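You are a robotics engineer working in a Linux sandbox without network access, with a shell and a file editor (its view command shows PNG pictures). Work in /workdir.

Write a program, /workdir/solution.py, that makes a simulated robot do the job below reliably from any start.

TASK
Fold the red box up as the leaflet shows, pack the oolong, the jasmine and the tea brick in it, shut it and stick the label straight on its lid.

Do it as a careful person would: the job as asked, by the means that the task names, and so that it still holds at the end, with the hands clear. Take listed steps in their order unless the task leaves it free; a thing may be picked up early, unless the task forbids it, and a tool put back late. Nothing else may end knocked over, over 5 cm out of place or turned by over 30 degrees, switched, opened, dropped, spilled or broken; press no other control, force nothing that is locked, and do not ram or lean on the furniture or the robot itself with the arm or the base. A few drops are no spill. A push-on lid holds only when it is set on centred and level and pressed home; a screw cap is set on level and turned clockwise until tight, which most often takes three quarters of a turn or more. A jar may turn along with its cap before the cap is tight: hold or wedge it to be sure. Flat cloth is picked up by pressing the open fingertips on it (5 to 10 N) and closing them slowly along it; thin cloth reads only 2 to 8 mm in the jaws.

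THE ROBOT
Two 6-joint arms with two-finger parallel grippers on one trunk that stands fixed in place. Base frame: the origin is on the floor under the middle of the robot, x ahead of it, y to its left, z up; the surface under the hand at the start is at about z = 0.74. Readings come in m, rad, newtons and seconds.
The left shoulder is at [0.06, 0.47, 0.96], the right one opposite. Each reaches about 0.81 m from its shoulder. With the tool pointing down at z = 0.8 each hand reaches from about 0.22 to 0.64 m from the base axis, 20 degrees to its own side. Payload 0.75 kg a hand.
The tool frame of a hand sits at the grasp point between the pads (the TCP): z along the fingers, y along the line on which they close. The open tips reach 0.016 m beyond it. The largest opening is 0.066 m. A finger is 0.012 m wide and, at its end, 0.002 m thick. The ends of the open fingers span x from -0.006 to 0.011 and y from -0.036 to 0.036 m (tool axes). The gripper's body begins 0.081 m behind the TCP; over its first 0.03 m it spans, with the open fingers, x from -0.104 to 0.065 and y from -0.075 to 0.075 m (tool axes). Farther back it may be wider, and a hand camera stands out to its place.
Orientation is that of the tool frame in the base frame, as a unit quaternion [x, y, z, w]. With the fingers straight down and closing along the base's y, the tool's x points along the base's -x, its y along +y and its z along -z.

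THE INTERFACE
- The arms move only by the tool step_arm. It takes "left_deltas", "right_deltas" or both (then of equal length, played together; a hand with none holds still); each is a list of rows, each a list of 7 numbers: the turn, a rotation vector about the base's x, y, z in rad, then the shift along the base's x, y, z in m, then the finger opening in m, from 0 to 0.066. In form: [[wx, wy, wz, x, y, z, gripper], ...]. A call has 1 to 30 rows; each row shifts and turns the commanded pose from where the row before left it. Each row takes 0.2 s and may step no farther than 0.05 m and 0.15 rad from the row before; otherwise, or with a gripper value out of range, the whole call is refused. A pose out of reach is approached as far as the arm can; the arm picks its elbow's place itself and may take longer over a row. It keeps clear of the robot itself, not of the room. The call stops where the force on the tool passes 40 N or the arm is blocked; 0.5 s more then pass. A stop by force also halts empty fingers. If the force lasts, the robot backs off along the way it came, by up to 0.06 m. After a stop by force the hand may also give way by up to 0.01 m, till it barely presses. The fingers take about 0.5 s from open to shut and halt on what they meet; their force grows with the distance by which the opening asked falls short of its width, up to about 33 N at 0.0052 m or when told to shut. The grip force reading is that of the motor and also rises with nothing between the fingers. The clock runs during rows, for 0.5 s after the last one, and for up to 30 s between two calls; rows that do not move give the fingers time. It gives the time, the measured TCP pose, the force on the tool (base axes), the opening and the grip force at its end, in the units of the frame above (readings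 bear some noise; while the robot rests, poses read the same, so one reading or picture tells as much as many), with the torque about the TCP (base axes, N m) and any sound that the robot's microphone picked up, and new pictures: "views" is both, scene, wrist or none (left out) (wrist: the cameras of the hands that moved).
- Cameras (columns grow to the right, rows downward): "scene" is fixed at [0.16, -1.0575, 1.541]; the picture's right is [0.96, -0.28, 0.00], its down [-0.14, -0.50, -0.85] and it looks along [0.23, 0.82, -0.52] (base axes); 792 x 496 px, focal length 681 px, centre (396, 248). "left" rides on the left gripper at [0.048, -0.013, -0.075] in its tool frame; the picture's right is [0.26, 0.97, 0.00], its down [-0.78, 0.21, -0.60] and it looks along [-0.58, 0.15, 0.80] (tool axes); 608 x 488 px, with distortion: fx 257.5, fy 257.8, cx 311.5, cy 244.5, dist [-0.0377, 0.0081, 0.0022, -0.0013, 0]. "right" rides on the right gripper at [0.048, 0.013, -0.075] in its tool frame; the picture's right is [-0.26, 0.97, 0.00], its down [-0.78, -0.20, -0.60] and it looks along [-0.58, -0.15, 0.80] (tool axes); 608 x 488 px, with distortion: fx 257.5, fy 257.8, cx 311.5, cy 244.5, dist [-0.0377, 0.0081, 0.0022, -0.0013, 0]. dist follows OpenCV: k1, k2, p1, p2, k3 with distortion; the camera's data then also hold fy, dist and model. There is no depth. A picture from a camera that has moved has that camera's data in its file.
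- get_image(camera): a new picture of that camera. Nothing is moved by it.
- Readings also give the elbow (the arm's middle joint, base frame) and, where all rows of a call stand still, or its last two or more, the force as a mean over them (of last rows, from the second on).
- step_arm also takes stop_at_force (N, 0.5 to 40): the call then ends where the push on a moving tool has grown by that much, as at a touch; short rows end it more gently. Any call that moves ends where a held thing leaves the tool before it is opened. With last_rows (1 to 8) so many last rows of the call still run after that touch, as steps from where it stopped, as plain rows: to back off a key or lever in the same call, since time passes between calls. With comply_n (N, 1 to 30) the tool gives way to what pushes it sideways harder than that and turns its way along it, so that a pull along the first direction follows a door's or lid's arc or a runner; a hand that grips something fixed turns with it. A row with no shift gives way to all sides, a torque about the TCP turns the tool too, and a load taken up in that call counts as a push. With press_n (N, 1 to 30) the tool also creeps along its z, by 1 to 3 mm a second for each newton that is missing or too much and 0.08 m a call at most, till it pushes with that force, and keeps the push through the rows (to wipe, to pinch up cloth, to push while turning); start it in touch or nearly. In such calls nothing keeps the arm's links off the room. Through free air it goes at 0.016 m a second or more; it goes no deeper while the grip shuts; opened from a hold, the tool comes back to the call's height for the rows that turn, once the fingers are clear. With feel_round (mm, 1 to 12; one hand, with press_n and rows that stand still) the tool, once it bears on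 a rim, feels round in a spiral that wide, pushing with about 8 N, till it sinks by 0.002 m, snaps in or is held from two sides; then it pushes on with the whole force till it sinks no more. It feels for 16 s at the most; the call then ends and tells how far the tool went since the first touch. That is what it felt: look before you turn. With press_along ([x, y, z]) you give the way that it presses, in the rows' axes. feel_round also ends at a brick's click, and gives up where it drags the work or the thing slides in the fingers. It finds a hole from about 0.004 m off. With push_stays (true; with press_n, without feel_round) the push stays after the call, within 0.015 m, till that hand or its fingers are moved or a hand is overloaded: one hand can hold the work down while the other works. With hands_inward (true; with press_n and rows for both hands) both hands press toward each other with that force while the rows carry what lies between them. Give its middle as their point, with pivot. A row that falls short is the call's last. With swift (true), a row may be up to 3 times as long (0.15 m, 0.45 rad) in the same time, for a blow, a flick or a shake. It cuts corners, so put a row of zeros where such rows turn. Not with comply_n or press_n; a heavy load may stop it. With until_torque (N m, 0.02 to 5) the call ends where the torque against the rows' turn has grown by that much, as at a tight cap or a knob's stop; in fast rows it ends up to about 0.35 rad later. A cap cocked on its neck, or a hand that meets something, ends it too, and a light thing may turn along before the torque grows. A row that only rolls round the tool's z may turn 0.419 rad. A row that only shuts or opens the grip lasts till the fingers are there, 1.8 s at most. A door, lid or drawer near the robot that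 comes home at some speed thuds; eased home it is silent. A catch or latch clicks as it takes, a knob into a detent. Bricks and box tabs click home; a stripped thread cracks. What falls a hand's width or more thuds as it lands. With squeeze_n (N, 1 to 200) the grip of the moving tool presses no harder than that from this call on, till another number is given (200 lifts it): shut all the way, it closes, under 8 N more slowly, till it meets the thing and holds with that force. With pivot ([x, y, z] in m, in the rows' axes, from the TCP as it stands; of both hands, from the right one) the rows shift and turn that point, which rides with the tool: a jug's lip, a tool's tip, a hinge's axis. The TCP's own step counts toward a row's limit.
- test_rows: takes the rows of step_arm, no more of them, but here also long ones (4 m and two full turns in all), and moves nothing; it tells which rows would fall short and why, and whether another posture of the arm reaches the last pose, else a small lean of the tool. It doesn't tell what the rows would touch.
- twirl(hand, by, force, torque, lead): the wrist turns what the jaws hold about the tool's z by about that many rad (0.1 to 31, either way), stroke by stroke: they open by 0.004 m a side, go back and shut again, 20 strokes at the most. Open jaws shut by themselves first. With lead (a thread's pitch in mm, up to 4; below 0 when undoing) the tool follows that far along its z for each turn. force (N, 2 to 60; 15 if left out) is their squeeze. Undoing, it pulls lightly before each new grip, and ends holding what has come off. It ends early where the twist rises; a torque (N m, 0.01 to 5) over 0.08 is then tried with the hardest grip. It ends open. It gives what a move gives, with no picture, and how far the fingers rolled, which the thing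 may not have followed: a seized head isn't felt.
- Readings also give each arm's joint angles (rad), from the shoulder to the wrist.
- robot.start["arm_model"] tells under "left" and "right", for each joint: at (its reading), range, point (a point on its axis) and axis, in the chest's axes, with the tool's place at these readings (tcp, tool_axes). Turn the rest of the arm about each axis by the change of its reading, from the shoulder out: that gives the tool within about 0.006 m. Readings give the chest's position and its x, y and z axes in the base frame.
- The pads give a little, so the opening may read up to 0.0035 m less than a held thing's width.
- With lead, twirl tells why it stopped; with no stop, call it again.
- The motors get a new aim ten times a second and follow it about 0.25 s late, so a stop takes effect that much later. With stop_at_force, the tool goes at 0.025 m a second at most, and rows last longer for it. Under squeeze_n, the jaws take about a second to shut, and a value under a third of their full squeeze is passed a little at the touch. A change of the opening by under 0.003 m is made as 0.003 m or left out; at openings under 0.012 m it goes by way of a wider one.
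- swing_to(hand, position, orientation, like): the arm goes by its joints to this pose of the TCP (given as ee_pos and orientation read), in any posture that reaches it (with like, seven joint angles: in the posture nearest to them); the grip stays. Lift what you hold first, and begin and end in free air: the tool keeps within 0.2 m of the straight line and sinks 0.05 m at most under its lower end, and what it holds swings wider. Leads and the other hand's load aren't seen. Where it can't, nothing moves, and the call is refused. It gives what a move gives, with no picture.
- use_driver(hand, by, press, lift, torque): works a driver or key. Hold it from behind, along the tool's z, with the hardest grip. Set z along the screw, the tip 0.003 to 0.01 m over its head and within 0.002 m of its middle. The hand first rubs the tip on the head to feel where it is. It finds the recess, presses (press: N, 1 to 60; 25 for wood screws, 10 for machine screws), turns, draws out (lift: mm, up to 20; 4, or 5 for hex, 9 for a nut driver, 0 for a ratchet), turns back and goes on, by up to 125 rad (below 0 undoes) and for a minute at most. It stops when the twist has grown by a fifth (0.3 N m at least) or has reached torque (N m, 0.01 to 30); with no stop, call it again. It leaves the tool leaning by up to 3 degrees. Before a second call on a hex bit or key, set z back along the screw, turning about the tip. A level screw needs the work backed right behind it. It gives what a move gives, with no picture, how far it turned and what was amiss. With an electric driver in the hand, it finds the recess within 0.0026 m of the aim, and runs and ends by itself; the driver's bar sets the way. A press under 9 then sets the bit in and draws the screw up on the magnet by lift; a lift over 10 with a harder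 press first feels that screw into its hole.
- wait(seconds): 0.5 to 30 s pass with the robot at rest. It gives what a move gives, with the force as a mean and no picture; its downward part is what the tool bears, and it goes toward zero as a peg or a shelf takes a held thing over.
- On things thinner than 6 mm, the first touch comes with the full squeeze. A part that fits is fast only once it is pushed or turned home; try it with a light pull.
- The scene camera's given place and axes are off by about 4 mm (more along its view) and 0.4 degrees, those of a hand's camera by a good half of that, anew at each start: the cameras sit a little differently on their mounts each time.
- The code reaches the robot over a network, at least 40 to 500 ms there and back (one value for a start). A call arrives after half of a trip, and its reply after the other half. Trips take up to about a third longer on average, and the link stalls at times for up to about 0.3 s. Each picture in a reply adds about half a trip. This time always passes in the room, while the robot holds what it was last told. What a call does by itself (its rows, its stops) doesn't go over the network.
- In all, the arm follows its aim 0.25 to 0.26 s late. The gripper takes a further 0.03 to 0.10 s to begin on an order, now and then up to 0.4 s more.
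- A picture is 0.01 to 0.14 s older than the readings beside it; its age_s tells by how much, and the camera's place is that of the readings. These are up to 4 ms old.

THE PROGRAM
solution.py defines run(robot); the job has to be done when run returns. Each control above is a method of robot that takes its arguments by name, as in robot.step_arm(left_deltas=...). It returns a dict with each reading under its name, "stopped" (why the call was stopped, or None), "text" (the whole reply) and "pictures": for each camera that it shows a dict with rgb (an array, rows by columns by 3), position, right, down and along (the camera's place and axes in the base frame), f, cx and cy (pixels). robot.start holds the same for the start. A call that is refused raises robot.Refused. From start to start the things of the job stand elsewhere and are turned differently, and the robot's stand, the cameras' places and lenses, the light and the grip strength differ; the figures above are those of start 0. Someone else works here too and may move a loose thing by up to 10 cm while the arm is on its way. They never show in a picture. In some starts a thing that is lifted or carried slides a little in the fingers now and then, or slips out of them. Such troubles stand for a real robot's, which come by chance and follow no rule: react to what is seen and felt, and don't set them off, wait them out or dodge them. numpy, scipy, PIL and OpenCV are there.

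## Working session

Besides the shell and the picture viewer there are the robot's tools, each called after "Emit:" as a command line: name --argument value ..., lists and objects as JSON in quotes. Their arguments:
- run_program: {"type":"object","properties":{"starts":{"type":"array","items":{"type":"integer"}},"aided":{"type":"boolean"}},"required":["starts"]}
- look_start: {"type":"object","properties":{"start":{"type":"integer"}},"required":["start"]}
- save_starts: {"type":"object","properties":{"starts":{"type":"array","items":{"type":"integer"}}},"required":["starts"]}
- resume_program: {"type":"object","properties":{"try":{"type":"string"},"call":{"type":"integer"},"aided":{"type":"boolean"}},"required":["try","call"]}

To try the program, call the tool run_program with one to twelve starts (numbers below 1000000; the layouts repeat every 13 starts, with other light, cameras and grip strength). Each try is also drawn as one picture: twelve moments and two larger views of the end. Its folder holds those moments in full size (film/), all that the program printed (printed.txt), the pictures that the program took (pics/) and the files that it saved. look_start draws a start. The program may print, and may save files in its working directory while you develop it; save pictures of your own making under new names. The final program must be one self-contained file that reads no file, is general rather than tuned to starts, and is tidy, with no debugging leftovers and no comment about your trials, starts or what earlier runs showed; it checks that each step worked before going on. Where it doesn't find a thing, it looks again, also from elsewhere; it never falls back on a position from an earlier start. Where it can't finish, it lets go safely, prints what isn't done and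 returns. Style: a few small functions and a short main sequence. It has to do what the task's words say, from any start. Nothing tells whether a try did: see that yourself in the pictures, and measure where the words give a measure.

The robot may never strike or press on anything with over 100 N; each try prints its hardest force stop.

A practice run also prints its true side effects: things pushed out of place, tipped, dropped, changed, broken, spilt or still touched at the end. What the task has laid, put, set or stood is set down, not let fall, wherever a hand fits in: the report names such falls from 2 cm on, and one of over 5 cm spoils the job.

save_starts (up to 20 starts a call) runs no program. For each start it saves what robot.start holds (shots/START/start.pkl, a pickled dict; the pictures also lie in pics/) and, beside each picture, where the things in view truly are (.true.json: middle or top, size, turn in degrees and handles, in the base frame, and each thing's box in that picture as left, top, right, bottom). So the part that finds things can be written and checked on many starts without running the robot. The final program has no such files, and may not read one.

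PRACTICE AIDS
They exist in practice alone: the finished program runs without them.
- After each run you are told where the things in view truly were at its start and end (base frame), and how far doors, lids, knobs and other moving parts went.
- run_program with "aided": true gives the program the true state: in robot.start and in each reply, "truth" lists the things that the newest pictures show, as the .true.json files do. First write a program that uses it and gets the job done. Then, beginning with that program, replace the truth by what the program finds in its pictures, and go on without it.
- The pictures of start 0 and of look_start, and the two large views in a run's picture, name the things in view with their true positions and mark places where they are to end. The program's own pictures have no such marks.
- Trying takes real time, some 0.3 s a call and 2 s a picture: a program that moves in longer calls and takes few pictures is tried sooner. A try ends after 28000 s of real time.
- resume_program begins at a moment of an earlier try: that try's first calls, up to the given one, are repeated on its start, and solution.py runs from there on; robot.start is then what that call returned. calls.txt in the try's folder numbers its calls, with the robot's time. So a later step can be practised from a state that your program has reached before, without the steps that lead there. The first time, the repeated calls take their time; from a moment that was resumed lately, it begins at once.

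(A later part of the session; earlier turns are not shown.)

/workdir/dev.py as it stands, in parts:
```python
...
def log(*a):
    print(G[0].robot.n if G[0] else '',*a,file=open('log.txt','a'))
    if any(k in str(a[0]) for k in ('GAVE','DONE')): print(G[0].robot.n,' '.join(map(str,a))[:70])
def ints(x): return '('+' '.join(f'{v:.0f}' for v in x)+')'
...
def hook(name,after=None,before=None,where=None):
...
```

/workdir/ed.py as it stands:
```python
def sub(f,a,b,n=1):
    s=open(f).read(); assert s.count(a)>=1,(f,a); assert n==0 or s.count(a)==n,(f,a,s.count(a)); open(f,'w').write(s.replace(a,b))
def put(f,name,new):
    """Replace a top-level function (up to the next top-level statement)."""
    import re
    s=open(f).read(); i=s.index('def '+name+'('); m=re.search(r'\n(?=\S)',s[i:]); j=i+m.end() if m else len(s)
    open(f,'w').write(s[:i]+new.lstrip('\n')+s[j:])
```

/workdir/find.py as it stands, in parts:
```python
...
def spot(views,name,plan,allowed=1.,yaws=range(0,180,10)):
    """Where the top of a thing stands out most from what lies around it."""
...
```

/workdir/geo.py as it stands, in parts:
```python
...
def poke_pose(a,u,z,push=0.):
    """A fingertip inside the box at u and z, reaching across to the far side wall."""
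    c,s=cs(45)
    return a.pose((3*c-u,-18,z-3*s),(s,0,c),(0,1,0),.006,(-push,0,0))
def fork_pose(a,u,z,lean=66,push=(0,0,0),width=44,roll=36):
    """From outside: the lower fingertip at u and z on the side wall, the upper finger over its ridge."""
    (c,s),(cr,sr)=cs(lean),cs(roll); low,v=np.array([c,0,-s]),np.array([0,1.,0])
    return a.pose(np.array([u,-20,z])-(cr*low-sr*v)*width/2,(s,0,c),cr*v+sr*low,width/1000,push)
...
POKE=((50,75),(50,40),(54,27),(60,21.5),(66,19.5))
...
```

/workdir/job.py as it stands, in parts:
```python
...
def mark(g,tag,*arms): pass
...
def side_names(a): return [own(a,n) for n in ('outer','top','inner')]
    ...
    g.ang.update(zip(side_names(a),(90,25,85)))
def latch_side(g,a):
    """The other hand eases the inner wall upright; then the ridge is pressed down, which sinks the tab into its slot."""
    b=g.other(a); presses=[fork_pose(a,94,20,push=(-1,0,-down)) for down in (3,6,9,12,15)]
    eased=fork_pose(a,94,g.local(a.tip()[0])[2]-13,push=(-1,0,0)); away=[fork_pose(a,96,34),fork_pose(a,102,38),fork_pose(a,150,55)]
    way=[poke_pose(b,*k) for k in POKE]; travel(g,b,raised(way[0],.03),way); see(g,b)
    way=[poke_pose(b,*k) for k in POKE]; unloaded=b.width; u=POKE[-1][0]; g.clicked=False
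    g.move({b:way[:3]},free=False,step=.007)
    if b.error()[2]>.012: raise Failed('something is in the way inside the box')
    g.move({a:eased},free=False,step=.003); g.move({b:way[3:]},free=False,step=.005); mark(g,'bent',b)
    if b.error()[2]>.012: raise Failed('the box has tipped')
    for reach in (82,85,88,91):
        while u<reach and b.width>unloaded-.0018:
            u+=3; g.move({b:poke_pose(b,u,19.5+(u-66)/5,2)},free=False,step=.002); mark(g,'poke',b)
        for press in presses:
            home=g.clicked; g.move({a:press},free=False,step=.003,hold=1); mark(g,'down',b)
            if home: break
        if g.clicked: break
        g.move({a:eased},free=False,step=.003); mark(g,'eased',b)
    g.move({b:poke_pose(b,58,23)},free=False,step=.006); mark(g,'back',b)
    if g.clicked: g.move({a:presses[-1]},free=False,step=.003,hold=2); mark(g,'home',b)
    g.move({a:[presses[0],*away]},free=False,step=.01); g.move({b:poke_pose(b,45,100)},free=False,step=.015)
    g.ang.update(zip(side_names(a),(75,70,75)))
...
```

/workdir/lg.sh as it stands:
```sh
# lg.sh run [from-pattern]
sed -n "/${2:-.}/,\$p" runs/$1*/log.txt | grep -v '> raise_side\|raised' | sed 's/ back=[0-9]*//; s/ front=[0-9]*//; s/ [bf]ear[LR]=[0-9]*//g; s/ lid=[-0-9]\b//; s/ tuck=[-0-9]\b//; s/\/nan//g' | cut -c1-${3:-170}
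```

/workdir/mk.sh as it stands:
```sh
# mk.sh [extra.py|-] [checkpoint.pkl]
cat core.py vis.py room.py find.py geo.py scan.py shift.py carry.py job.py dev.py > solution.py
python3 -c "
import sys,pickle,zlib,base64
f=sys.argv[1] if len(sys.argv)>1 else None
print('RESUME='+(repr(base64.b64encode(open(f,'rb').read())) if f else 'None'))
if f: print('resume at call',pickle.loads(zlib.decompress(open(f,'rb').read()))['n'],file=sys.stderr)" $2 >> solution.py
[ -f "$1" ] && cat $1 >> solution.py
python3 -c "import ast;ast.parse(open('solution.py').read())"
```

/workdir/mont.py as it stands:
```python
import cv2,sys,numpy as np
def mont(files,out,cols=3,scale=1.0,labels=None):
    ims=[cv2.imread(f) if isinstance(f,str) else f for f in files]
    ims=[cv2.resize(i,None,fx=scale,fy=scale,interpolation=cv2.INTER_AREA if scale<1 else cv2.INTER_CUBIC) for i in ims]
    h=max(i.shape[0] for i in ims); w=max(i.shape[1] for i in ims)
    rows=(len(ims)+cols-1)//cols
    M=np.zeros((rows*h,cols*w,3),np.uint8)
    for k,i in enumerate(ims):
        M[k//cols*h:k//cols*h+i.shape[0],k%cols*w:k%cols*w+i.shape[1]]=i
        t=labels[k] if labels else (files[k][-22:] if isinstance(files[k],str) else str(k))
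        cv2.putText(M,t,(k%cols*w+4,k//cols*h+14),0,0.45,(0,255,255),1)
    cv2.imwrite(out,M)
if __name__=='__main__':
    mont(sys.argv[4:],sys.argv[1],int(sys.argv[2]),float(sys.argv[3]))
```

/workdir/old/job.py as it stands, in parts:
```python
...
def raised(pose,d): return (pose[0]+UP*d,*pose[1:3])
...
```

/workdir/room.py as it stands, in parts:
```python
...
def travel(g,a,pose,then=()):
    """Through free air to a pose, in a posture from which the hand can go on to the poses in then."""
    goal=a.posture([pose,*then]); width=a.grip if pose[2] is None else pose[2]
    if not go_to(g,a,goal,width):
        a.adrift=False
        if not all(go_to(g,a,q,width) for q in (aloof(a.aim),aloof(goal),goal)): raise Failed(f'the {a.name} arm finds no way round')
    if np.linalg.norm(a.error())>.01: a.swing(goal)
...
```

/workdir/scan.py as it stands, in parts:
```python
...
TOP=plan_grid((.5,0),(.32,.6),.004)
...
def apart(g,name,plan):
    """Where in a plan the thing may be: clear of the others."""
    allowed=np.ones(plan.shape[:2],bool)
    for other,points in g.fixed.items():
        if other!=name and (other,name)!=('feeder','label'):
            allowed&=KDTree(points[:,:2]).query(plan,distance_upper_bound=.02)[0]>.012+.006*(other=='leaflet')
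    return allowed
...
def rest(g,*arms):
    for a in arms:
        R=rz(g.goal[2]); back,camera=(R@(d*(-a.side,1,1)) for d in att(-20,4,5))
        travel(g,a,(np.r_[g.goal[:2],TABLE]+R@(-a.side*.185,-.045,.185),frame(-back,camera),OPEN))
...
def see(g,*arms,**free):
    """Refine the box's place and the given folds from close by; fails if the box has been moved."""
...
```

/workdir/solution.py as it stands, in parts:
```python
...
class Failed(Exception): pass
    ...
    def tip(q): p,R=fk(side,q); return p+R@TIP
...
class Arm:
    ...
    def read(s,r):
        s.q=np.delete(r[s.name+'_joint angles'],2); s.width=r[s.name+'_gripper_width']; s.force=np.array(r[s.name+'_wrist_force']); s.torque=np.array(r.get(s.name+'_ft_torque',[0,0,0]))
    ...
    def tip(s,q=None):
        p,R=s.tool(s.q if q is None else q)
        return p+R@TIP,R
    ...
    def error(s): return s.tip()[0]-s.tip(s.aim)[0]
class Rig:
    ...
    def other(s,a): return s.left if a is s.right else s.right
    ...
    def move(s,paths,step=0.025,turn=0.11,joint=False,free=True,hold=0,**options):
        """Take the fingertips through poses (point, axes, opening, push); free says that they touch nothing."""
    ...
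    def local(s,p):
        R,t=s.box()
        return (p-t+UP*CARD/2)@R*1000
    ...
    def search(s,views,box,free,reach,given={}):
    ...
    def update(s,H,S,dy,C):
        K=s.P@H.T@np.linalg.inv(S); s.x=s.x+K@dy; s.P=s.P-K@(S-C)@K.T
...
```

```bash
cd /workdir; f(){ sed 's/ back=[0-9]*//; s/ front=[0-9]*//; s/ [bf]ear[LR]=[0-9]*//g; s/ lid=[-0-9]\b//; s/ tuck=[-0-9]\b//; s/\/nan//g; s/ err([^)]*)//; s/inner/i/g; s/outer/o/g; s/top/t/g; s/ box([^)]*)//'; }; echo 94; sed -n '/latch_side right/,$p' runs/109_start94/log.txt | f | grep -v poke | head -34 | awk 'NR<=14||NR>=25' | cut -c1-130; echo 95; sed -n '/latch_side left/,$p' runs/109_start95/log.txt | f | grep -v poke | head -30 | awk 'NR<=10||NR>=25' | cut -c1-130; echo 96; sed -n '/latch_side right/,$p' runs/109_start96/log.txt | f | grep -v poke | head -31 | awk 'NR<=10||NR>=25'| cut -c1-130; echo 90;  sed -n '/latch_side right/,$p' runs/109_start90/log.txt | f | grep -v poke | head -11 | cut -c1-130
```

```text
94
404  > latch_side right
408   see 0.90 l
412  * bent iR=138 tR=13 l(62 -15 18)e(-2 3 1)w6.0 r(90 -9 48)e(-2 -2 2)w44.4
426  * down iR=122 tR=56 l(81 -17 18)e(-1 1 -2)w5.4 r(92 -9 38)e(-0 -1 2)w46.2
428  * down iR=120 tR=59 l(81 -18 19)e(-1 0 -2)w5.4 r(92 -8 38)e(-0 -1 1)w46.5
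430  * down iR=100 tR=80 tilt2 l(81 -18 18)e(-1 -0 -3)w5.7 r(93 -9 34)e(1 -2 -2)w46.8
432  * down tilt3 l(83 -19 18)e(1 -1 -3)w5.7 r(93 -9 34)e(2 -2 -3)w47.4
434  * down iR=85 tR=96 tilt4 l(85 -20 19)e(3 -2 -2)w6.0 r(95 -11 32)e(3 -3 -5)w47.7
436  * eased iR=86 tR=95 l(83 -16 20)e(1 2 -1)w5.1 r(93 -7 41)e(1 0 -5)w45.0
440  * down iR=86 tR=95 l(83 -16 20)e(-2 2 -2)w5.1 r(94 -7 35)e(2 -0 -1)w46.2
442  * down iR=86 tR=95 l(84 -17 20)e(-1 1 -2)w5.4 r(94 -8 34)e(2 -1 -2)w46.5
444  * down iR=86 tR=95 l(84 -17 20)e(-1 1 -2)w5.4 r(94 -8 35)e(2 -1 -1)w46.5
446  * down iR=86 tR=95 l(84 -17 19)e(-1 1 -3)w5.4 r(94 -8 34)e(3 -1 -2)w47.1
448  * down iR=85 tR=95 l(84 -17 19)e(-1 1 -3)w5.4 r(96 -8 34)e(4 -0 -3)w47.7
474  * down iR=86 tR=95 l(86 -15 19)e(-4 3 -4)w5.1 r(96 -6 34)e(5 1 -2)w47.4
476  * down iR=85 tR=95 l(88 -16 20)e(-3 2 -3)w5.1 r(97 -8 32)e(5 -1 -5)w48.6
478  * eased iR=85 tR=96 tilt2 l(88 -16 20)e(-3 2 -3)w5.1 r(97 -7 35)e(5 0 -12)w46.5
480  * back iR=85 tR=95 l(56 -18 21)e(0 -0 1)w6.3 r(89 -9 48)e(-3 -2 2)w44.4
488   fit 0.57 oR=74/78 tR=69/27 iR=75/-3/86/91 tilt143
488 FAILED in travel : the right hand cannot make the move from [420. 144. 870.] 
488  > back_off left
490  > back_off right
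496   fit 0.58 tilt132 !oR=74/88 !tR=69/29 !iR=75/-6 !fearR=82/96
496  > centre_box
95
425  > latch_side left
433  * bent iL=138 iR=86 tL=17 l(-89 -5 48)e(2 -1 2)w44.5 r(-62 -16 18)e(1 2 1)w5.2
447  * down iL=122 iR=86 tL=55 l(-93 -3 39)e(-2 0 3)w46.3 r(-80 -17 17)e(2 1 -4)w4.7
449  * down iL=113 iR=86 tL=67 l(-93 -2 38)e(-2 1 1)w47.3 r(-81 -18 18)e(1 -0 -3)w4.7
451  * down iL=100 iR=86 tL=80 l(-93 -3 36)e(-2 0 -0)w47.6 r(-81 -18 17)e(1 -0 -4)w4.7
453  * down iL=85 iR=86 tL=95 l(-94 -3 34)e(-3 -0 -2)w47.8 r(-82 -19 18)e(-0 -1 -3)w4.9
455  * down iL=85 iR=86 tL=96 l(-94 -3 34)e(-3 -0 -3)w48.6 r(-82 -19 18)e(-0 -1 -3)w4.7
457  * eased iL=86 iR=86 tL=95 l(-95 0 43)e(-4 3 -3)w45.2 r(-83 -20 19)e(-1 -2 -2)w4.4
461  * down iL=86 iR=86 tL=95 l(-95 -0 37)e(-4 3 1)w46.0 r(-83 -18 18)e(2 -0 -3)w4.2
463  * down iL=86 iR=86 tL=95 l(-95 -1 36)e(-5 2 -1)w46.8 r(-83 -18 18)e(2 -0 -4)w4.4
497  * down iL=85 iR=87 tL=96 l(-99 -0 33)e(-8 3 -3)w48.9 r(-88 -15 18)e(3 3 -5)w4.2
499  * eased iL=86 iR=87 tL=95 l(-99 3 41)e(-8 6 -6)w45.5 r(-88 -15 18)e(3 3 -5)w3.6
501  * back iL=86 iR=87 tL=95 l(-86 -3 48)e(4 -0 2)w44.2 r(-56 -18 17)e(0 0 -4)w5.5
509   fit 0.73 oL=74/75 tL=70/42 iL=75/50 tilt78
509 FAILED in travel : the left hand cannot make the move from [357. -93. 870.] 
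509  > back_off left
96
485  > latch_side right
493  * bent iR=138 tR=15 l(61 -14 20)e(-3 4 2)w6.2 r(87 -7 48)e(-1 -3 2)w43.2
507  * down iR=120 tR=58 l(78 -16 17)e(-3 2 -4)w4.8 r(88 -4 39)e(-0 -0 2)w45.6
509  * down iR=119 tR=61 l(79 -17 16)e(-3 1 -5)w5.0 r(88 -5 37)e(0 -1 1)w47.2
511  * down iR=100 tR=80 l(80 -17 14)e(-2 1 -7)w5.0 r(89 -6 35)e(1 -2 -1)w47.6
513  * down iR=99 tR=81 l(80 -18 14)e(-2 -0 -7)w4.8 r(89 -6 35)e(1 -2 -2)w48.6
515  * down l(80 -18 13)e(-2 -0 -8)w4.8 r(89 -7 33)e(1 -3 -3)w49.4
517  * eased l(79 -16 13)e(-3 2 -8)w4.6 r(88 -3 42)e(0 1 -5)w44.8
521  * down l(82 -19 12)e(-3 -1 -9)w4.0 r(90 -3 34)e(2 1 -2)w48.4
523  * down l(82 -18 13)e(-3 -0 -9)w4.0 r(90 -3 34)e(2 1 -2)w48.4
555  * down iR=86 tR=94 l(84 -15 13)e(-4 3 -9)w4.4 r(93 -2 33)e(5 2 -3)w50.0
557  * eased iR=86 tR=94 l(83 -14 13)e(-5 4 -9)w4.4 r(92 -1 40)e(4 3 -7)w45.8
559  * back iL=21 iR=86 tR=93 tilt2 l(56 -16 19)e(-0 2 -2)w6.2 r(84 -5 50)e(-4 -1 4)w44.4
567   fit 0.89 oR=75/52 tR=70/48 iR=75/70/85/83 !fearL=82/96
571   fit 0.91 oR=51/52 tR=47/48 iR=55/70 !fearL=82/96
571  > centre_box
573   see 0.93 l/85
90
414  > latch_side right
418   see 0.96 l
422  * bent iR=138 tR=13 l(61 -13 19)e(-3 5 2)w6.3 r(89 -6 47)e(-1 0 1)w43.1
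436  * down iR=122 tR=55 l(80 -18 18)e(-1 0 -3)w5.3 r(92 -6 39)e(2 -1 3)w44.8
438  * down iR=113 tR=67 l(82 -19 18)e(-0 -1 -3)w5.6 r(92 -7 37)e(2 -1 1)w45.6
439 SOUND heard: click
440  * down iR=98 tR=82 l(83 -19 18)e(1 -1 -3)w5.7 r(93 -8 35)e(3 -2 -1)w47.0
442  * down iR=86 tR=95 l(84 -20 18)e(2 -2 -3)w6.0 r(93 -8 34)e(3 -2 -2)w47.7
444  * back iR=85 tR=95 l(55 -18 20)e(-0 -0 -1)w6.4 r(93 -8 33)e(4 -2 -3)w47.9
446  * home iR=85 tR=95 l(55 -19 19)e(-1 -1 -2)w6.4 r(93 -8 33)e(4 -3 -3)w49.0
454   fit 0.87 oR=85/89 tR=69/93 iR=75/86 !fearL=82/94
```

```bash
cd /workdir; cat > ls2.py <<'E'
import re,sys,glob
for f in sorted(sum([glob.glob(f'runs/{k}_*/log.txt') for k in sys.argv[1:]],[])):
    for s in open(f).read().split('> latch_side')[1:]:
        side=s.split()[0]; K=side[0].upper(); s,_,rest=s.partition('fit '); b='l' if side=='right' else 'r'; a='r' if side=='right' else 'l'; out=[]
        for l in s.split('\n'):
            if 'click' in l: out.append('CLICK')
            if '* eased' in l: out.append('|')
            if '* down' in l:
                t=re.search(f'top{K}=(-?\\d+)',l); i=re.search(f'inner{K}=(-?\\d+)',l); o=re.search(f'outer{K}=(-?\\d+)',l); m=re.search(a+r'\((-?\d+) (-?\d+) (-?\d+)\)e',l)
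                out.append(f"{t[1] if t else 90}/{i[1] if i else 90}"+(f'/o{o[1]}' if o else '')+(f'z{m[3]}' if m else ''))
        v=re.search(f'top{K}=-?\\d+/(-?\\d+)',rest.split('\n')[0])
        if out and not out[0].startswith('-'): print(f[5:-8].replace('start',''),K,*out[:9],'..' if len(out)>9 else '','=>',v and v[1])
E
python3 ls2.py 096 097 098 099 100 101 102 103 104 109 | cut -c1-130 | tail -90
```

```text
099_54 L 60/119z39 64/116z37 CLICK 90/93z35 95/85z34  => 93
099_55 R 53/122z38 58/120z38 CLICK 82/98z36 96/85z34  => 93
099_55 L 54/122z39 56/121z39 CLICK 81/99z36 95/85z34  => 93
099_56 R 60/120z39 61/119z39 75/106z37 CLICK 83/98z36 95/85z34  => 95
099_56 L 52/122z39 70/107z36 70/107z36 71/107z35 71/107z35 | 67/113z39 CLICK 80/100z36 .. => 93
099_57 R 61/119z39 65/114z39 CLICK 80/100z37 87/94z36  => 95
099_57 L 60/119z39 62/118z38 67/113z38 71/109z36 76/103z36 | 64/116z39 65/115z39 69/111z38 .. => 93
099_58 R 60/119z38 62/117z37 72/108z37 CLICK 80/100z36 84/96z34  => 94
099_58 L 60/119z36 61/118z35 62/117z34 CLICK 82/99z30 96/85z29  => 94
099_59 R 60/120z39 61/118z39 CLICK 81/100z36 95/85z34  => 93
099_59 L 59/118z38 70/108z36 70/108z35 70/108z34 70/108z34 | 72/108z37 CLICK 81/100z35 .. => 94
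099_60 R 62/118z40 64/116z40 CLICK 81/100z37 82/98z36  => 93
099_60 L 60/120z39 60/119z38 63/117z36 66/114z36 71/108z35 | 63/117z38 64/116z38 67/113z37 .. => 48
099_60 L CLICK 80/100z37 82/99z37  => 93
099_61 R 52/123z41 56/121z39 CLICK 90/90z36 96/85z36  => 94
099_61 L 56/121z39 66/114z38 CLICK 84/96z36 95/85z34  => 93
099_62 R 60/120z40 66/114z39 CLICK 81/100z37 83/98z37  => 93
099_62 L 58/120z39 63/116z37 CLICK 80/100z35 95/86z33  => 93
099_63 R 60/119z39 61/118z39 CLICK 80/100z38 84/96z37  => 93
099_63 L 58/120z40 60/119z40 CLICK 82/98z37 96/85z35  => 94
101_64 R 59/120z36 61/119z35 77/103z33 CLICK 82/98z31 84/96z31  => 93
101_64 L 40/128z40 49/123z39 69/104z36 73/101z34 73/101z32 | 70/110z37 78/102z36 CLICK .. => 94
101_65 R 60/119z39 62/118z38 79/102z37 CLICK 83/98z36 95/85z35  => 94
101_65 L 61/119z40 68/112z38 CLICK 81/100z37 95/86z35  => 95
101_66 R 60/119z42 65/115z40 CLICK 84/96z38 95/85z36  => 93
101_66 L 56/120z39 70/107z37 70/107z38 71/107z37 71/107z37 | 71/109z38 CLICK 82/99z38 .. => 93
101_67 R 60/119z39 61/118z39 72/108z38 CLICK 83/98z35 86/94z35  => 94
101_67 L 56/122z40 68/112z39 CLICK 85/96z37 95/85z34  => 93
101_68 R 60/119z39 61/118z38 71/109z37 CLICK 83/98z33 96/85z31  => 93
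101_68 L 60/119z39 62/118z40 CLICK 90/90z36 95/85z35  => 94
101_69 R 60/119z38 61/118z38 79/102z35 CLICK 86/95z32 96/85z30  => 93
101_69 L 21/136z41 22/136z39 22/136z37 22/135z36 22/134z33 | 23/135z41 23/135z40 24/135z39 .. => 41
101_69 L 74/106z38 CLICK 80/100z36 90/90z35  => 93
101_70 R 60/119z39 62/118z38 76/104z36 CLICK 86/95z35 93/90z34  => 95
101_70 L 54/122z39 63/117z37 CLICK 90/90z35 96/85z34  => 93
101_71 R 57/121z39 61/119z37 69/111z34 CLICK 84/97z31 95/86z29  => 93
101_71 L 49/124z39 71/107z36 71/107z37 71/107z35 71/107z35 | 67/113z38 71/109z37 CLICK .. => 93
101_72 R 60/119z40 63/117z39 CLICK 81/99z37 84/97z37  => 93
101_72 L 60/119z40 72/108z38 CLICK 80/100z37 95/86z34  => 95
101_73 R 60/120z40 63/116z41 CLICK 81/99z38 83/97z37  => 94
101_73 L 61/119z39 71/109z38 CLICK 90/93z36 95/85z34  => 94
101_74 R 60/120z40 61/119z39 80/100z38 86/94z35 95/85z34 | 94/87z37 94/87z37 94/87z37 .. => 95
101_74 L 55/122z38 65/115z37 CLICK 81/100z35 90/90z33  => 93
101_75 R 60/119z40 63/117z39 76/105z38 CLICK 84/96z36 95/86z34  => 95
101_75 L 56/121z39 70/110z38 CLICK 87/93z35 95/85z34  => 94
104_76 R 61/119z41 64/116z40 CLICK 81/99z38 82/98z38  => 93
104_76 L 62/118z40 73/107z38 CLICK 80/100z37 84/97z36  => 93
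104_77 R 60/119z40 62/118z39 72/108z38 CLICK 82/99z36 86/94z35  => 94
104_77 L 51/123z40 64/112z39 71/106z37 71/106z38 71/106z37 | 68/112z40 CLICK 80/100z38 .. => 93
104_78 R 61/119z40 70/110z38 CLICK 82/98z37 90/90z36  => 95
104_78 L 37/129z39 38/129z39 43/126z38 52/117z37 61/108z36 | 48/124z40 48/124z39 53/120z38 .. => 93
104_79 R 61/119z40 71/109z39 CLICK 95/85z36 95/85z35  => 94
104_79 L 62/117z40 72/108z38 79/100z38 81/99z37 86/93z36 | 78/103z38 78/102z37 81/99z37 .. => None
104_80 R 57/121z39 69/111z38 CLICK 84/97z35 96/85z33  => 93
104_80 L 53/122z39 73/107z37 CLICK 85/96z36 95/85z34  => 94
104_81 R 58/120z37 76/105z36 78/102z34 CLICK 81/99z33 90/90z32  => 93
104_81 L 55/122z38 61/118z38 CLICK 82/98z35 95/85z33  => 93
104_82 R 90/-27/o56z31 90/-26/o54z26 90/-27/o55z25 90/-29/o62z21 90/-30/o64z22 | 90/-26/o54z30 90/-26/o53z26 90/-26/o54z24 .. => 1
104_82 R 90/-28/o68z29 90/-27/o58z25 90/-27/o59z24 90/-29/o62z22 90/-28/o63z21 | 90/-28/o58z28 90/-26/o51z22 90/-26/o50z20 .. => 1
104_82 R 90/-26/o57z28 90/-26/o57z26 90/-30/o61z24 90/-31/o66z21 90/-31/o66z21 | 90/-32/o58z28 90/-32/o58z26 90/-33/o59z25 .. => 1
104_83 R 61/118z39 65/115z38 CLICK 81/100z37 86/95z35  => 93
104_83 L 57/121z39 78/102z36 CLICK 87/94z36 96/85z34  => 94
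104_84 R 61/119z40 62/117z39 80/101z37 CLICK 83/98z36 90/90z34  => 94
104_84 L 58/120z39 72/109z38 CLICK 90/90z36 95/85z35  => 93
104_85 R 61/119z39 65/115z38 CLICK 81/100z36 83/97z36  => 93
104_85 L 54/123z38 57/121z38 CLICK 81/99z35 95/86z33  => 93
104_87 R 58/120z40 CLICK 81/99z38 87/94z37  => 93
104_87 L 53/123z39 63/115z37 CLICK 82/98z35 95/85z33  => 94
109_88 R 59/120z39 61/119z37 CLICK 81/99z35 96/85z34  => 93
109_88 L 55/122z39 64/116z38 81/99z36 95/85z34 96/85z34 | 94/86z36 95/86z35 95/86z35 .. => 38
109_89 R 60/120z39 62/118z39 CLICK 81/100z36 82/98z36  => 93
109_89 L 52/122z39 69/110z37 CLICK 90/90z35 95/85z34  => 93
109_90 R 55/122z39 67/113z37 CLICK 82/98z35 95/86z34  => 93
109_90 L 57/121z40 73/107z37 CLICK 83/98z37 95/85z34  => 93
109_91 R 56/121z40 62/118z39 CLICK 82/99z36 96/85z35  => 93
109_91 L 51/124z39 61/117z38 70/108z36 70/108z36 70/108z36 | 66/114z38 73/107z37 CLICK .. => 94
109_92 R 56/122z42 67/113z41 CLICK 90/93z38 96/85z37  => 93
109_92 L 49/124z40 58/119z39 70/108z37 70/108z38 70/108z37 | 71/109z39 CLICK 80/100z38 .. => 95
109_93 R 61/119z40 66/114z39 69/111z37 70/110z37 77/104z34 | 75/105z36 77/104z36 78/102z37 .. => 93
109_93 L 59/120z39 61/118z38 CLICK 81/100z36 96/85z33  => 93
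109_94 R 56/122z38 59/120z38 80/100z34 90/90z34 96/85z32 | 95/86z35 95/86z34 95/86z35 .. => 27
109_95 R 54/122z38 65/115z37 CLICK 81/99z34 90/90z33  => 93
109_95 L 55/122z39 67/113z38 80/100z36 95/85z34 96/85z34 | 95/86z37 95/86z36 95/86z35 .. => 42
109_96 R 58/120z39 61/119z37 80/100z35 81/99z35 90/90z33 | 90/90z34 90/90z34 90/90z33 .. => 48
109_96 R CLICK 81/100z39 86/95z37  => 93
109_96 L 48/125z38 55/121z38 70/108z35 70/108z34 70/108z35 | 69/111z39 CLICK 80/100z37 .. => 95
109_97 R 44/126z39 47/125z37 58/118z36 CLICK 80/100z34 95/85z31  => 93
109_97 L 49/124z39 51/123z38 71/107z36 71/107z36 71/107z35 | 67/113z38 76/104z37 CLICK .. => 93
109_98 R CLICK 90/93z36 94/86z35  => 95
109_98 L 59/120z37 64/115z37 CLICK 90/93z34 96/85z32  => 94
```

```bash
cd /workdir
python3 - <<'E'
exec(open('ed.py').read())
put('job.py','latch_side','''def latch_side(g,a):
    """The other hand eases the inner wall upright; then the ridge is pressed down, which sinks the tab into its slot."""
    b=g.other(a); presses=[fork_pose(a,94,20,push=(-1,0,-min(down,15))) for down in range(3,25)]
    eased=fork_pose(a,94,g.local(a.tip()[0])[2]-13,push=(-1,0,0)); away=[fork_pose(a,102,38),fork_pose(a,150,55)]
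    way=[poke_pose(b,*k) for k in POKE]; travel(g,b,raised(way[0],.03),way); see(g,b)
    way=[poke_pose(b,*k) for k in POKE]; unloaded=b.width; g.clicked=False
    g.move({b:way[:3]},free=False,step=.007)
    if b.error()[2]>.012: raise Failed('something is in the way inside the box')
    g.move({a:eased},free=False,step=.003)
    for reach in (84,87,90):
        g.move({b:way[3:]},free=False,step=.005); mark(g,'bent',b)
        if b.error()[2]>.012: raise Failed('the box has tipped')
        for u in range(69,reach+1,3):
            poke=poke_pose(b,u,19.5+(u-66)/5,2); g.move({b:poke},free=False,step=.002)
            if b.width<unloaded-.0018: break
        mark(g,'poke',b); g.move({a:[*presses,eased],b:[poke]*17+[poke_pose(b,58,23)]},free=False,step=.006); mark(g,'down',b)
        if g.clicked: break
    g.move({a:away},free=False,step=.01); g.move({b:poke_pose(b,45,100)},free=False,step=.015)
    g.ang.update(zip(side_names(a),(75,70,75)))
''')
E
cat find.py scan.py; cat runs/109_start99/log.txt | cut -c1-200; ls runs/109_start99/pics | tr '\n' ' ' | cut -c1-900
```

```text
# ---------------------------------------------------------------- finding things
SIZE={'oolong':(.046,.046,.036),'jasmine':(.046,.046,.036),'tea brick':(.076,.032,.022),'label':(.074,.046,.075)}
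CELL=.005
def plan_grid(middle,half,cell):
    return np.stack(np.meshgrid(*[m+cell*np.arange(-round(h/cell),round(h/cell)+1) for m,h in zip(middle,half)],indexing='ij'),-1)
PLAN=plan_grid((.5,0),(.4,.7),CELL)
def plan_view(view,image,plan=PLAN,height=0.):
    """The image as it lies on a level over the table, seen from above, and where the view shows that level."""
    Q=(np.dstack([plan,np.full(plan.shape[:2],TABLE+height)])-view.p)@view.R; px=view.pix(Q)
    shown=(Q[...,2]>.04)&(px>2).all(2)&(px<[view.w-3,view.h-3]).all(2)&(sample(view.hidden,px)==0)
    return sample(image,px)*shown,shown.astype(np.float32)
def mosaic(views,shade,plan=PLAN,height=0.):
    """The mean of a shade over the views that show each place; steep views count most."""
    total,weight=0,1e-4
    for v in views:
        image,shown=plan_view(v,v.shades[shade]/np.float32(255),plan,height); rise=v.p[2]-TABLE-height
        steep=(rise**2/(rise**2+((plan-v.p[:2])**2).sum(2))).astype(np.float32)**2
        total,weight=total+image*steep,weight+shown*steep
    return total/weight,weight
def ramp(x,lo,hi): return np.clip((x-lo)/(hi-lo),0,1).astype(np.float32)
def shade(view,inside):
    """How far each pixel is red, green, yellow, pale or wooden (0 to 255), judged against the wood in the same picture."""
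    light=np.log(view.smoothed()+6); r,g,b=np.moveaxis(light,2,0); lit=view.bright>42
    wooden=lit&(view.redness<.33)&(r>b+.1)&(r>g+.02)&(view.hidden==0)
    r,g,b=np.moveaxis(light-np.median(light[wooden] if wooden.any() else light[0],0),2,0)
    red,pale=ramp(view.redness,.3,.5)*lit,ramp(b,.35,.62)
    green=ramp(g-r,.2,.36)*ramp(g-b,-.3,-.15)
    yellow=ramp(g-b,.2,.42)*ramp(g-r,.3,.2)*ramp(g-r,-.3,-.15)
    wood=ramp(np.abs(g-r),.12,.06)*ramp(np.abs(g-b),.2,.12)*ramp(np.abs(b),.7,.5)
    contents=inside*(1-wood); brick=np.maximum(pale,contents*lit*(1-np.maximum.reduce([red,green,yellow])))
    shades={'red':red,'pale':pale,'wood':wood,'contents':contents,'oolong':np.maximum(green,pale/2),'jasmine':np.maximum(yellow,pale/2),'tea brick':brick,'label':pale}
    view.shades={name:(255*share).astype(np.uint8) for name,share in shades.items()}
def stamp(outlines,cell,n):
    """Outlines drawn into a square of cells around their origin."""
    m=np.zeros((2*n+1,2*n+1),np.uint8)
    for C in outlines: cv2.fillPoly(m,[np.round((C/cell+n)[:,::-1]*8).astype(np.int32)],255,shift=3)
    return m.astype(np.float32)/255
def slide(image,kernel): return cv2.filter2D(image,-1,kernel/kernel.sum(),borderType=cv2.BORDER_CONSTANT)
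def turned(points,yaw): return np.asarray(points)@rz(yaw)[:2,:2].T
def oblong(u0,u1,half): return np.array([(u0,-half),(u1,-half),(u1,half),(u0,half)])
def best_of(scores,plan):
    """The highest score with its place and turn, from a picture of scores for each turn."""
    yaw=max(scores,key=lambda k:scores[k].max())
    return scores[yaw].max(),np.r_[plan.reshape(-1,2)[scores[yaw].argmax()],yaw]
def spot_blank(views):
    red,weight=mosaic(views,'red'); votes=(2*red-1)*np.minimum(weight*5,1)
    return best_of({yaw:slide(votes,stamp([turned(C,yaw) for C in CORNERS.values()],CELL,55)) for yaw in np.radians(range(-180,180,5))},PLAN)
def spot(views,name,plan,allowed=1.,yaws=range(0,180,10)):
    """Where the top of a thing stands out most from what lies around it."""
    l,w,h=SIZE[name]; cell=plan[1,0,0]-plan[0,0,0]; n=int(.06/cell); rim=.008
    image,weight=mosaic(views,name,plan,h); shown=np.minimum(weight*8,1)
    def contrast(top,inner,outer):
        inside=stamp([top],cell,n); ring=stamp([outer],cell,n)-stamp([inner],cell,n)
        return slide(image*shown,inside)-slide(image*shown,ring)/(slide(shown,ring)+.05)
    if l==w:
        disc=np.array([cs(a) for a in range(0,360,15)])*l/2; middle=plan.mean((0,1))
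        smear=np.mean([(v.p[:2]-middle)*h/(v.p[2]-TABLE) for v in views],0) if len(views)<3 else np.zeros(2)
        def outline(disc): return cv2.convexHull(np.vstack([disc,disc+smear]).astype(np.float32))[:,0]
        return best_of({0.:contrast(disc,outline(disc),outline(disc*(1+2*rim/l)))*allowed},plan)
    red=mosaic(views,'red',plan,h)[0]*shown; scores={}; end=l/2-.008*(name=='tea brick')
    for yaw in np.radians(yaws):
        top=turned(oblong(-end,end,w/2),yaw)
        scores[yaw]=contrast(top,top,turned(oblong(-end-rim,end+rim,w/2+rim),yaw))*allowed
        if end<l/2: scores[yaw]*=.75+.25*slide(red,stamp([turned(oblong(k*end,k*l/2,w/2),yaw) for k in (1,-1)],cell,n))
    return best_of(scores,plan)
def spot_closely(views,name,place,reach=.02):
    """The same on a fine grid around a place."""
    if reach>.02: place=spot(views,name,plan_grid(place[:2],(reach+.05,)*2,.003))[1]
    plan=plan_grid(place[:2],(.07,.07),.001)
    return spot(views,name,plan,np.abs(plan-place[:2]).max(2)<.02,np.degrees(place[2])+np.arange(-12,13,1.5))
def map_table(views):
    """The table's near edge, its free top and the foot of the leaflet."""
    wood,red,pale=(mosaic(views,name)[0] for name in ('wood','red','pale')); y=PLAN[0,:,1]
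    edge=PLAN[np.argmax(np.median(np.maximum(wood,red)[:,np.abs(y)<.4],1)>.5),0,0]
    sheet=cv2.morphologyEx(((pale>.55)&(PLAN[...,0]>edge+.2)&(np.abs(y)<.4)).astype(np.uint8),cv2.MORPH_OPEN,np.ones((1,9)))
    count,parts,stats,_=cv2.connectedComponentsWithStats(sheet); foot=np.zeros((0,2))
    if count>1:
        sheet=parts==1+stats[1:,cv2.CC_STAT_AREA].argmax(); columns=np.flatnonzero(sheet.any(0))
        foot=PLAN[sheet.argmax(0)[columns],columns]
    top=cv2.morphologyEx((np.maximum(wood,red)>.5).astype(np.uint8),cv2.MORPH_CLOSE,np.ones((17,17)))
    return edge,(top>0)&(PLAN[...,0]>edge)&(np.abs(y)<.62),foot
# ---------------------------------------------------------------- looking round
LOOKOUTS=((.42,.14,.98,.35,.1,0),(.44,.36,.98,.35,0,0),(.27,.42,.98,-.1,0,0))
FURTHER=((.3,.2,1.,0,.2,1.),(.5,.25,1.02,.5,0,1.),(.35,.52,1.,.2,0,-.8))
CLOSE_LOOKS=((-.1,.14,.92,0,.1,.3),(-.04,.13,.87,.2,.5,1.5),(-.15,.13,.87,.6,.1,.5),(0,.15,.87,-.3,.4,1.3),(-.06,.2,.87,.1,.9,2.2))
TOP=plan_grid((.5,0),(.32,.6),.004)
def block(place,lo,hi): return grid(lo,hi,.015)@rz(place[2]).T+[place[0],place[1],TABLE]
def note(g,name,place):
    """Remember where a thing stands, also as something to keep clear of."""
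    g.things[name]=place; l,w,h=SIZE[name]
    g.fixed[name]=block(place,(-l/2,-w/2,h if name=='label' else h/2),(l/2,w/2,h))
    if name=='label': g.fixed['feeder']=block(place,(-.06,0,.03),(.06,.12,.08))
def tour(g,stations):
    views=[]
    for station in stations:
        g.move({a:gaze_pose(a,*station) for a in g.arms},step=.045,joint=True)
        views+=[g.look(a) for a in g.arms]
    return views+[g.look()]
def refresh(g,views):
    for v in views: v.p,v.R=g.camera(v,g.x)
    return views
def find_blank(g):
    """Find the flat box, and tune the arms' and cameras' places by its outline. Returns the views taken."""
    views=[g.look(a) for a in g.arms]
    for v in views: g.fit_fingers(v)
    for stations in (LOOKOUTS,FURTHER):
        views+=tour(g,stations); score,box=spot_blank(refresh(g,views))
        if score>.4: break
    else: raise Failed('no flat red box is in sight')
    g.x[36:]=box; g.P[36:,36:]=np.diag([.012,.012,.06])**2
    for v in views[::-1]: g.track(v)
    x,y=np.clip(centred(g.x[36:])[:2],(.37,-.04),(.45,.06))
    for dx,dy,*rest in CLOSE_LOOKS:
        g.move({a:gaze_pose(a,x+dx,a.side*y+dy,*rest) for a in g.arms},step=.04,joint=True)
        pair=[g.look(a) for a in g.arms]; views+=pair
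        if g.match(pair,g.x[36:],{})<.6: fit(g,pair)
        else:
            for v in pair: g.track(v)
    return refresh(g,views)
def apart(g,name,plan):
    """Where in a plan the thing may be: clear of the others."""
    allowed=np.ones(plan.shape[:2],bool)
    for other,points in g.fixed.items():
        if other!=name and (other,name)!=('feeder','label'):
            allowed&=KDTree(points[:,:2]).query(plan,distance_upper_bound=.02)[0]>.012+.006*(other=='leaflet')
    return allowed
def find_thing(g,views,name):
    score,place=spot(views,name,TOP,apart(g,name,TOP))
    if score<(.55 if name=='label' else .33): return False
    place=spot_closely(views,name,place)[1]
    if name=='label':
        wood=mosaic(views,'wood',place[:2]+turned(grid((-.03,-.09),(.03,.09),.06),place[2]).reshape(3,-1,2))[0]
        place[2]+=np.pi*(wood[:,0].mean()<wood[:,-1].mean())
    note(g,name,place)
    return True
def survey(g):
    views=find_blank(g); g.edge,g.free,foot=map_table(views)
    if len(foot): g.fixed['leaflet']=np.vstack([np.c_[foot[::3]+(back,0),np.full(len(foot[::3]),TABLE+z)] for back,z in [(z*.3,z) for z in np.arange(0,.3,.02)]+[(b,0) for b in np.arange(.1,.3,.02)]])
    for stations in ((),FURTHER):
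        if stations: views+=tour(g,stations)
        missing=[name for name in ('label','oolong','tea brick','jasmine') if name not in g.things and not find_thing(g,views,name)]
        if not missing: break
    else: raise Failed('not found: '+', '.join(missing))
    g.goal=work_place(g,.08,-1.7); rest(g,*g.arms)
def rest(g,*arms):
    for a in arms:
        R=rz(g.goal[2]); back,camera=(R@(d*(-a.side,1,1)) for d in att(-20,4,5))
        travel(g,a,(np.r_[g.goal[:2],TABLE]+R@(-a.side*.185,-.045,.185),frame(-back,camera),OPEN))
def fit(g,views,**free):
    """Fit the box and the given folds to the views, searching farther afield if it is not where it was."""
    score,box,ang=g.search(views,g.x[36:],free,.016)
    if score<.5 or np.linalg.norm((box-g.x[36:])*(1,1,.1))>.025:
        around=sorted(g.x[36:]+grid((-.11,-.11,-.4),(.11,.11,.4),.03)[::9],key=lambda b:-g.match(views,b,g.ang))
        found=max((g.search(views,b,free,.016) for b in around[:3]),key=lambda r:r[0])
        if found[0]>score+.05: score,box,ang=found
    if score<.3: raise Failed('the box is not to be seen')
    g.x[36:]=box; g.ang.update(ang); g.loosen(.004,.03)
    for v in views: g.track(v,{n:4 for n in free})
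    return score
def locate(g,*arms,**free): return fit(g,[g.look(a) for a in arms or g.arms],**free)
def stand_back(g,**free):
    """Take both hands away, find the box anew and measure the given folds."""
    rest(g,*g.arms); locate(g,**free)
    return [g.ang[name] for name in free]
def in_place(g,*arms):
    """Whether the box still stands where it was last seen."""
    return g.match([g.look(a) for a in arms],g.x[36:],g.ang)>.45
def see(g,*arms,**free):
    """Refine the box's place and the given folds from close by; fails if the box has been moved."""
    views=[g.look(a) for a in arms]; g.loosen(.005,.02)
    if g.match(views,g.x[36:],g.ang)<.55:
        was=g.x[36:38].copy(); fit(g,views,**free)
        if np.linalg.norm(g.x[36:38]-was)>.02: raise Failed('the box has moved')
    else:
        for v in views: g.track(v,free)
    return g.match(refresh(g,views),g.x[36:],g.ang)
0 STEP 0 finding the things
37 FAILED in survey : not found: jasmine 
37  > back_off left
39  > back_off right
78 FAILED in survey : not found: jasmine 
78 GAVE UP Failed('not found: jasmine') ['persist:1367', 'survey:756']
81 END innerR=0 box(363 -3 -110) err(1 2 -0)
81 END oolon(-257 61 18 168 0) jasmi(-224 -126 18 11 0) tea b(-396 108 11 15 0) label(302 123 75 9 0)
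000_left.json 000_left.png 000_right.json 000_right.png 000_scene.json 000_scene.png 001_left.json 001_left.png 002_right.json 002_right.png 004_left.json 004_left.png 005_right.json 005_right.png 008_left.json 008_left.png 009_right.json 009_right.png 011_left.json 011_left.png 012_right.json 012_right.png 013_scene.json 013_scene.png 016_left.json 016_left.png 017_right.json 017_right.png 019_left.json 019_left.png 021_right.json 021_right.png 023_left.json 023_left.png 025_right.json 025_right.png 028_left.json 028_left.png 029_right.json 029_right.png 032_left.json 032_left.png 033_right.json 033_right.png 036_left.json 036_left.png 037_right.json 037_right.png 039_left.json 039_left.png 040_right.json 040_right.png 043_left.json 043_left.png 044_right.json 044_right.png 045_scene.json 045_scene.png 051_left.json 051_left.png 052_right.json 052_right.png 055_left.json 055_left.png 05
```

```bash
cd /workdir; P=runs/109_start99/pics; python3 mont.py v/a.png 3 0.75 $P/004_left.png $P/008_left.png $P/011_left.png $P/036_left.png $P/039_left.png $P/013_scene.png; cat off.py; ls; sed -n 1,60p vis.py | grep -n "class View" -A32
```

```text
for _f in 'core vis room find geo scan shift carry job'.split(): exec(open(f'/workdir/{_f}.py').read())
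_d=open('/workdir/dev.py').read(); exec(_d[:_d.index('class Counter')])
def ints(x): return '('+' '.join(f'{v:.0f}' for v in x)+')'
class Fake:
    start={s+k:v for s in('left','right') for k,v in(('_joint angles',[.9,.2,0,1.3,0,1.6,.9]),('_gripper_width',.066),('_wrist_force',[0,0,0]))}
def load(k):
    d=pickle.load(open(f'/workdir/sv/{k}.pkl','rb')); g=Rig(Fake); V=[]
    for v in d['views']:
        a={'left':g.left,'right':g.right}.get(v['name'])
        if a: a.q,a.width=v['q'],v['width']
        V.append(g.look(a,v['pic']))
    return g,V,d['truth']
def ready(k):
    g,V,T=load(k); g.x,g.P=pickle.load(open(f'/workdir/sv/c{k}.pkl','rb')); refresh(g,V); return g,V,T
def topview(im): return np.ascontiguousarray(im[::-1,::-1])
def thaw(f):
    import zlib; d=pickle.loads(zlib.decompress(open(f,'rb').read())); g=Rig(Fake); g.__dict__.update(d['rig']); g.fixed={k:v.astype(float) for k,v in g.fixed.items()}
    for a,s in zip(g.arms,d['arms']): a.__dict__.update(s)
    return g
an1.py
an2.py
an3.py
an4.py
an5.py
an6.py
an7.py
bak2
base.py
cal.pkl
carry.py
chk.py
core.py
dev.py
e.py
e1.py
e2.py
e3.py
e4.py
ed.py
feas.py
find.py
force.py
geo.py
job.py
kin.py
lg.sh
ls.py
ls2.py
mk.sh
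mont.py
off.py
old
p.py
pics
pn.py
pr.sh
rect.py
room.py
runs
scan.py
shift.py
shots
sm.sh
solution.py
start0
sv
sv.sh
t.py
t1.py
t2.py
t_clamp.py
t_find.py
t_pack.py
t_plan.py
t_see.py
v
vis.py
x1.py
41:class View:
42-    def __init__(s,pic):
43-        s.rgb=np.asarray(pic['rgb']); s.p=np.array(pic['position'],float)
44-        U,_,Vt=np.linalg.svd(np.array([pic['right'],pic['down'],pic['along']]).T); s.R=U@Vt
45-        s.f=np.array([pic['f'],pic.get('fy',pic['f'])]); s.c=np.array([pic['cx'],pic['cy']])-0.5; s.dist=pic.get('dist',[0]*5)
46-        s.h,s.w=s.rgb.shape[:2]
47-        im=s.smoothed()
48-        r,g,b=np.moveaxis(im+6,2,0)
49-        s.redness=np.log(r/g)-0.35*np.log(g/b)
50-        s.bright=im.max(2); s.lit=((s.bright>42)|((s.bright>20)&(s.redness>0.65))).astype(np.uint8); s.hidden=np.zeros((s.h,s.w),np.uint8)
51-    def smoothed(s): return cv2.GaussianBlur(s.rgb.astype(np.float32),(0,0),0.8)
52-    def hull(s,points):
53-        mask=np.zeros((s.h,s.w),np.uint8)
54-        return cv2.fillConvexPoly(mask,cv2.convexHull(np.clip(s.project(points),-1e4,1e4).astype(np.int32)),1)
55-    def classify(s,contents):
56-        """Mark what is red with 1 and what is plainly not the box or in it with -1, at a quarter of the size."""
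57-        kind=np.where(s.redness>0.43,1.,np.where((s.bright>70)&(contents==0),-1.,0.))*s.lit*(s.hidden==0)
58-        s.kind=cv2.resize(kind.astype(np.float32),(s.w//4,s.h//4),interpolation=cv2.INTER_AREA)
59-    def pix(s,Q):
60-        z=np.maximum(Q[...,2],0.005); x=Q[...,0]/z; y=Q[...,1]/z; k1,k2,p1,p2,_=s.dist
```

View /workdir/v/a.png

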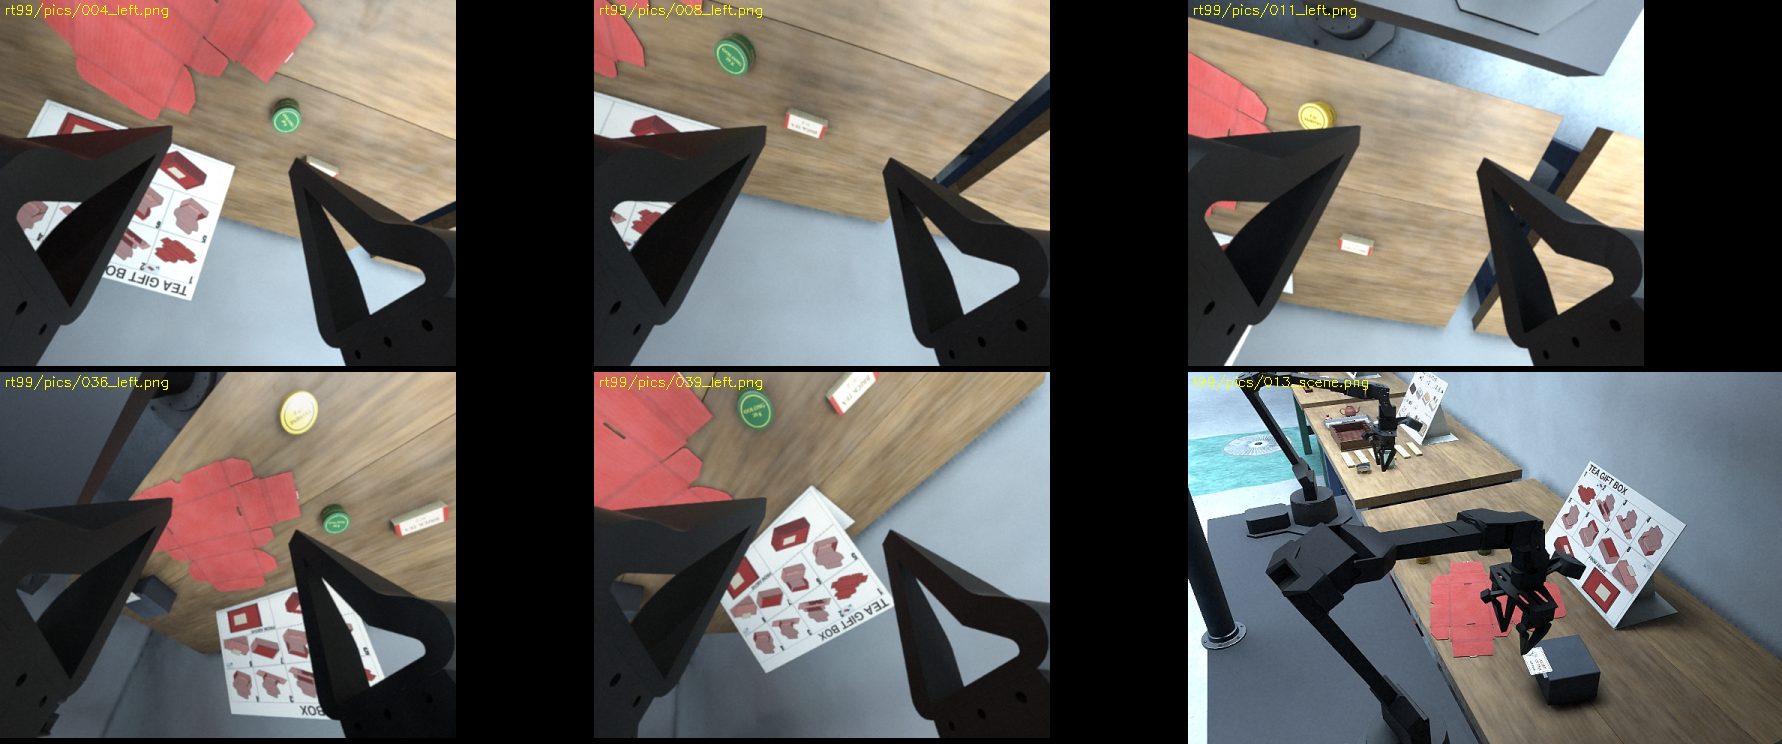

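```bash
cd /workdir; cat > x2.py <<'E'
LAST=1
def _ft(r,g,views,name):
    sc,pl=spot(views,name,TOP,apart(g,name,TOP)); t=g.robot.seen.get(name)
    log('  find',name,r,round(sc,2),ints(pl[:2]*1000),t and ints(np.array(t[1]['centre'][:2])*1000),len(views))
    if name=='jasmine':
        pickle.dump(dict(x=g.x,fixed={k:v.astype(np.float16) for k,v in g.fixed.items()},truth={k:t[1] for k,t in g.robot.seen.items()},views=[dict(name=v.arm and v.arm.name,q=v.q,pic=dict(rgb=cv2.imencode('.jpg',v.rgb,[1,95])[1],position=v.p0,right=v.R0[:,0],down=v.R0[:,1],along=v.R0[:,2],f=v.f[0],fy=v.f[1],cx=v.c[0]+.5,cy=v.c[1]+.5,dist=v.dist)) for v in views]),open(f'survey{len(views)}.pkl','wb'))
hook('find_thing',_ft)
E
sh mk.sh x2.py
```

```text
(no output)
```

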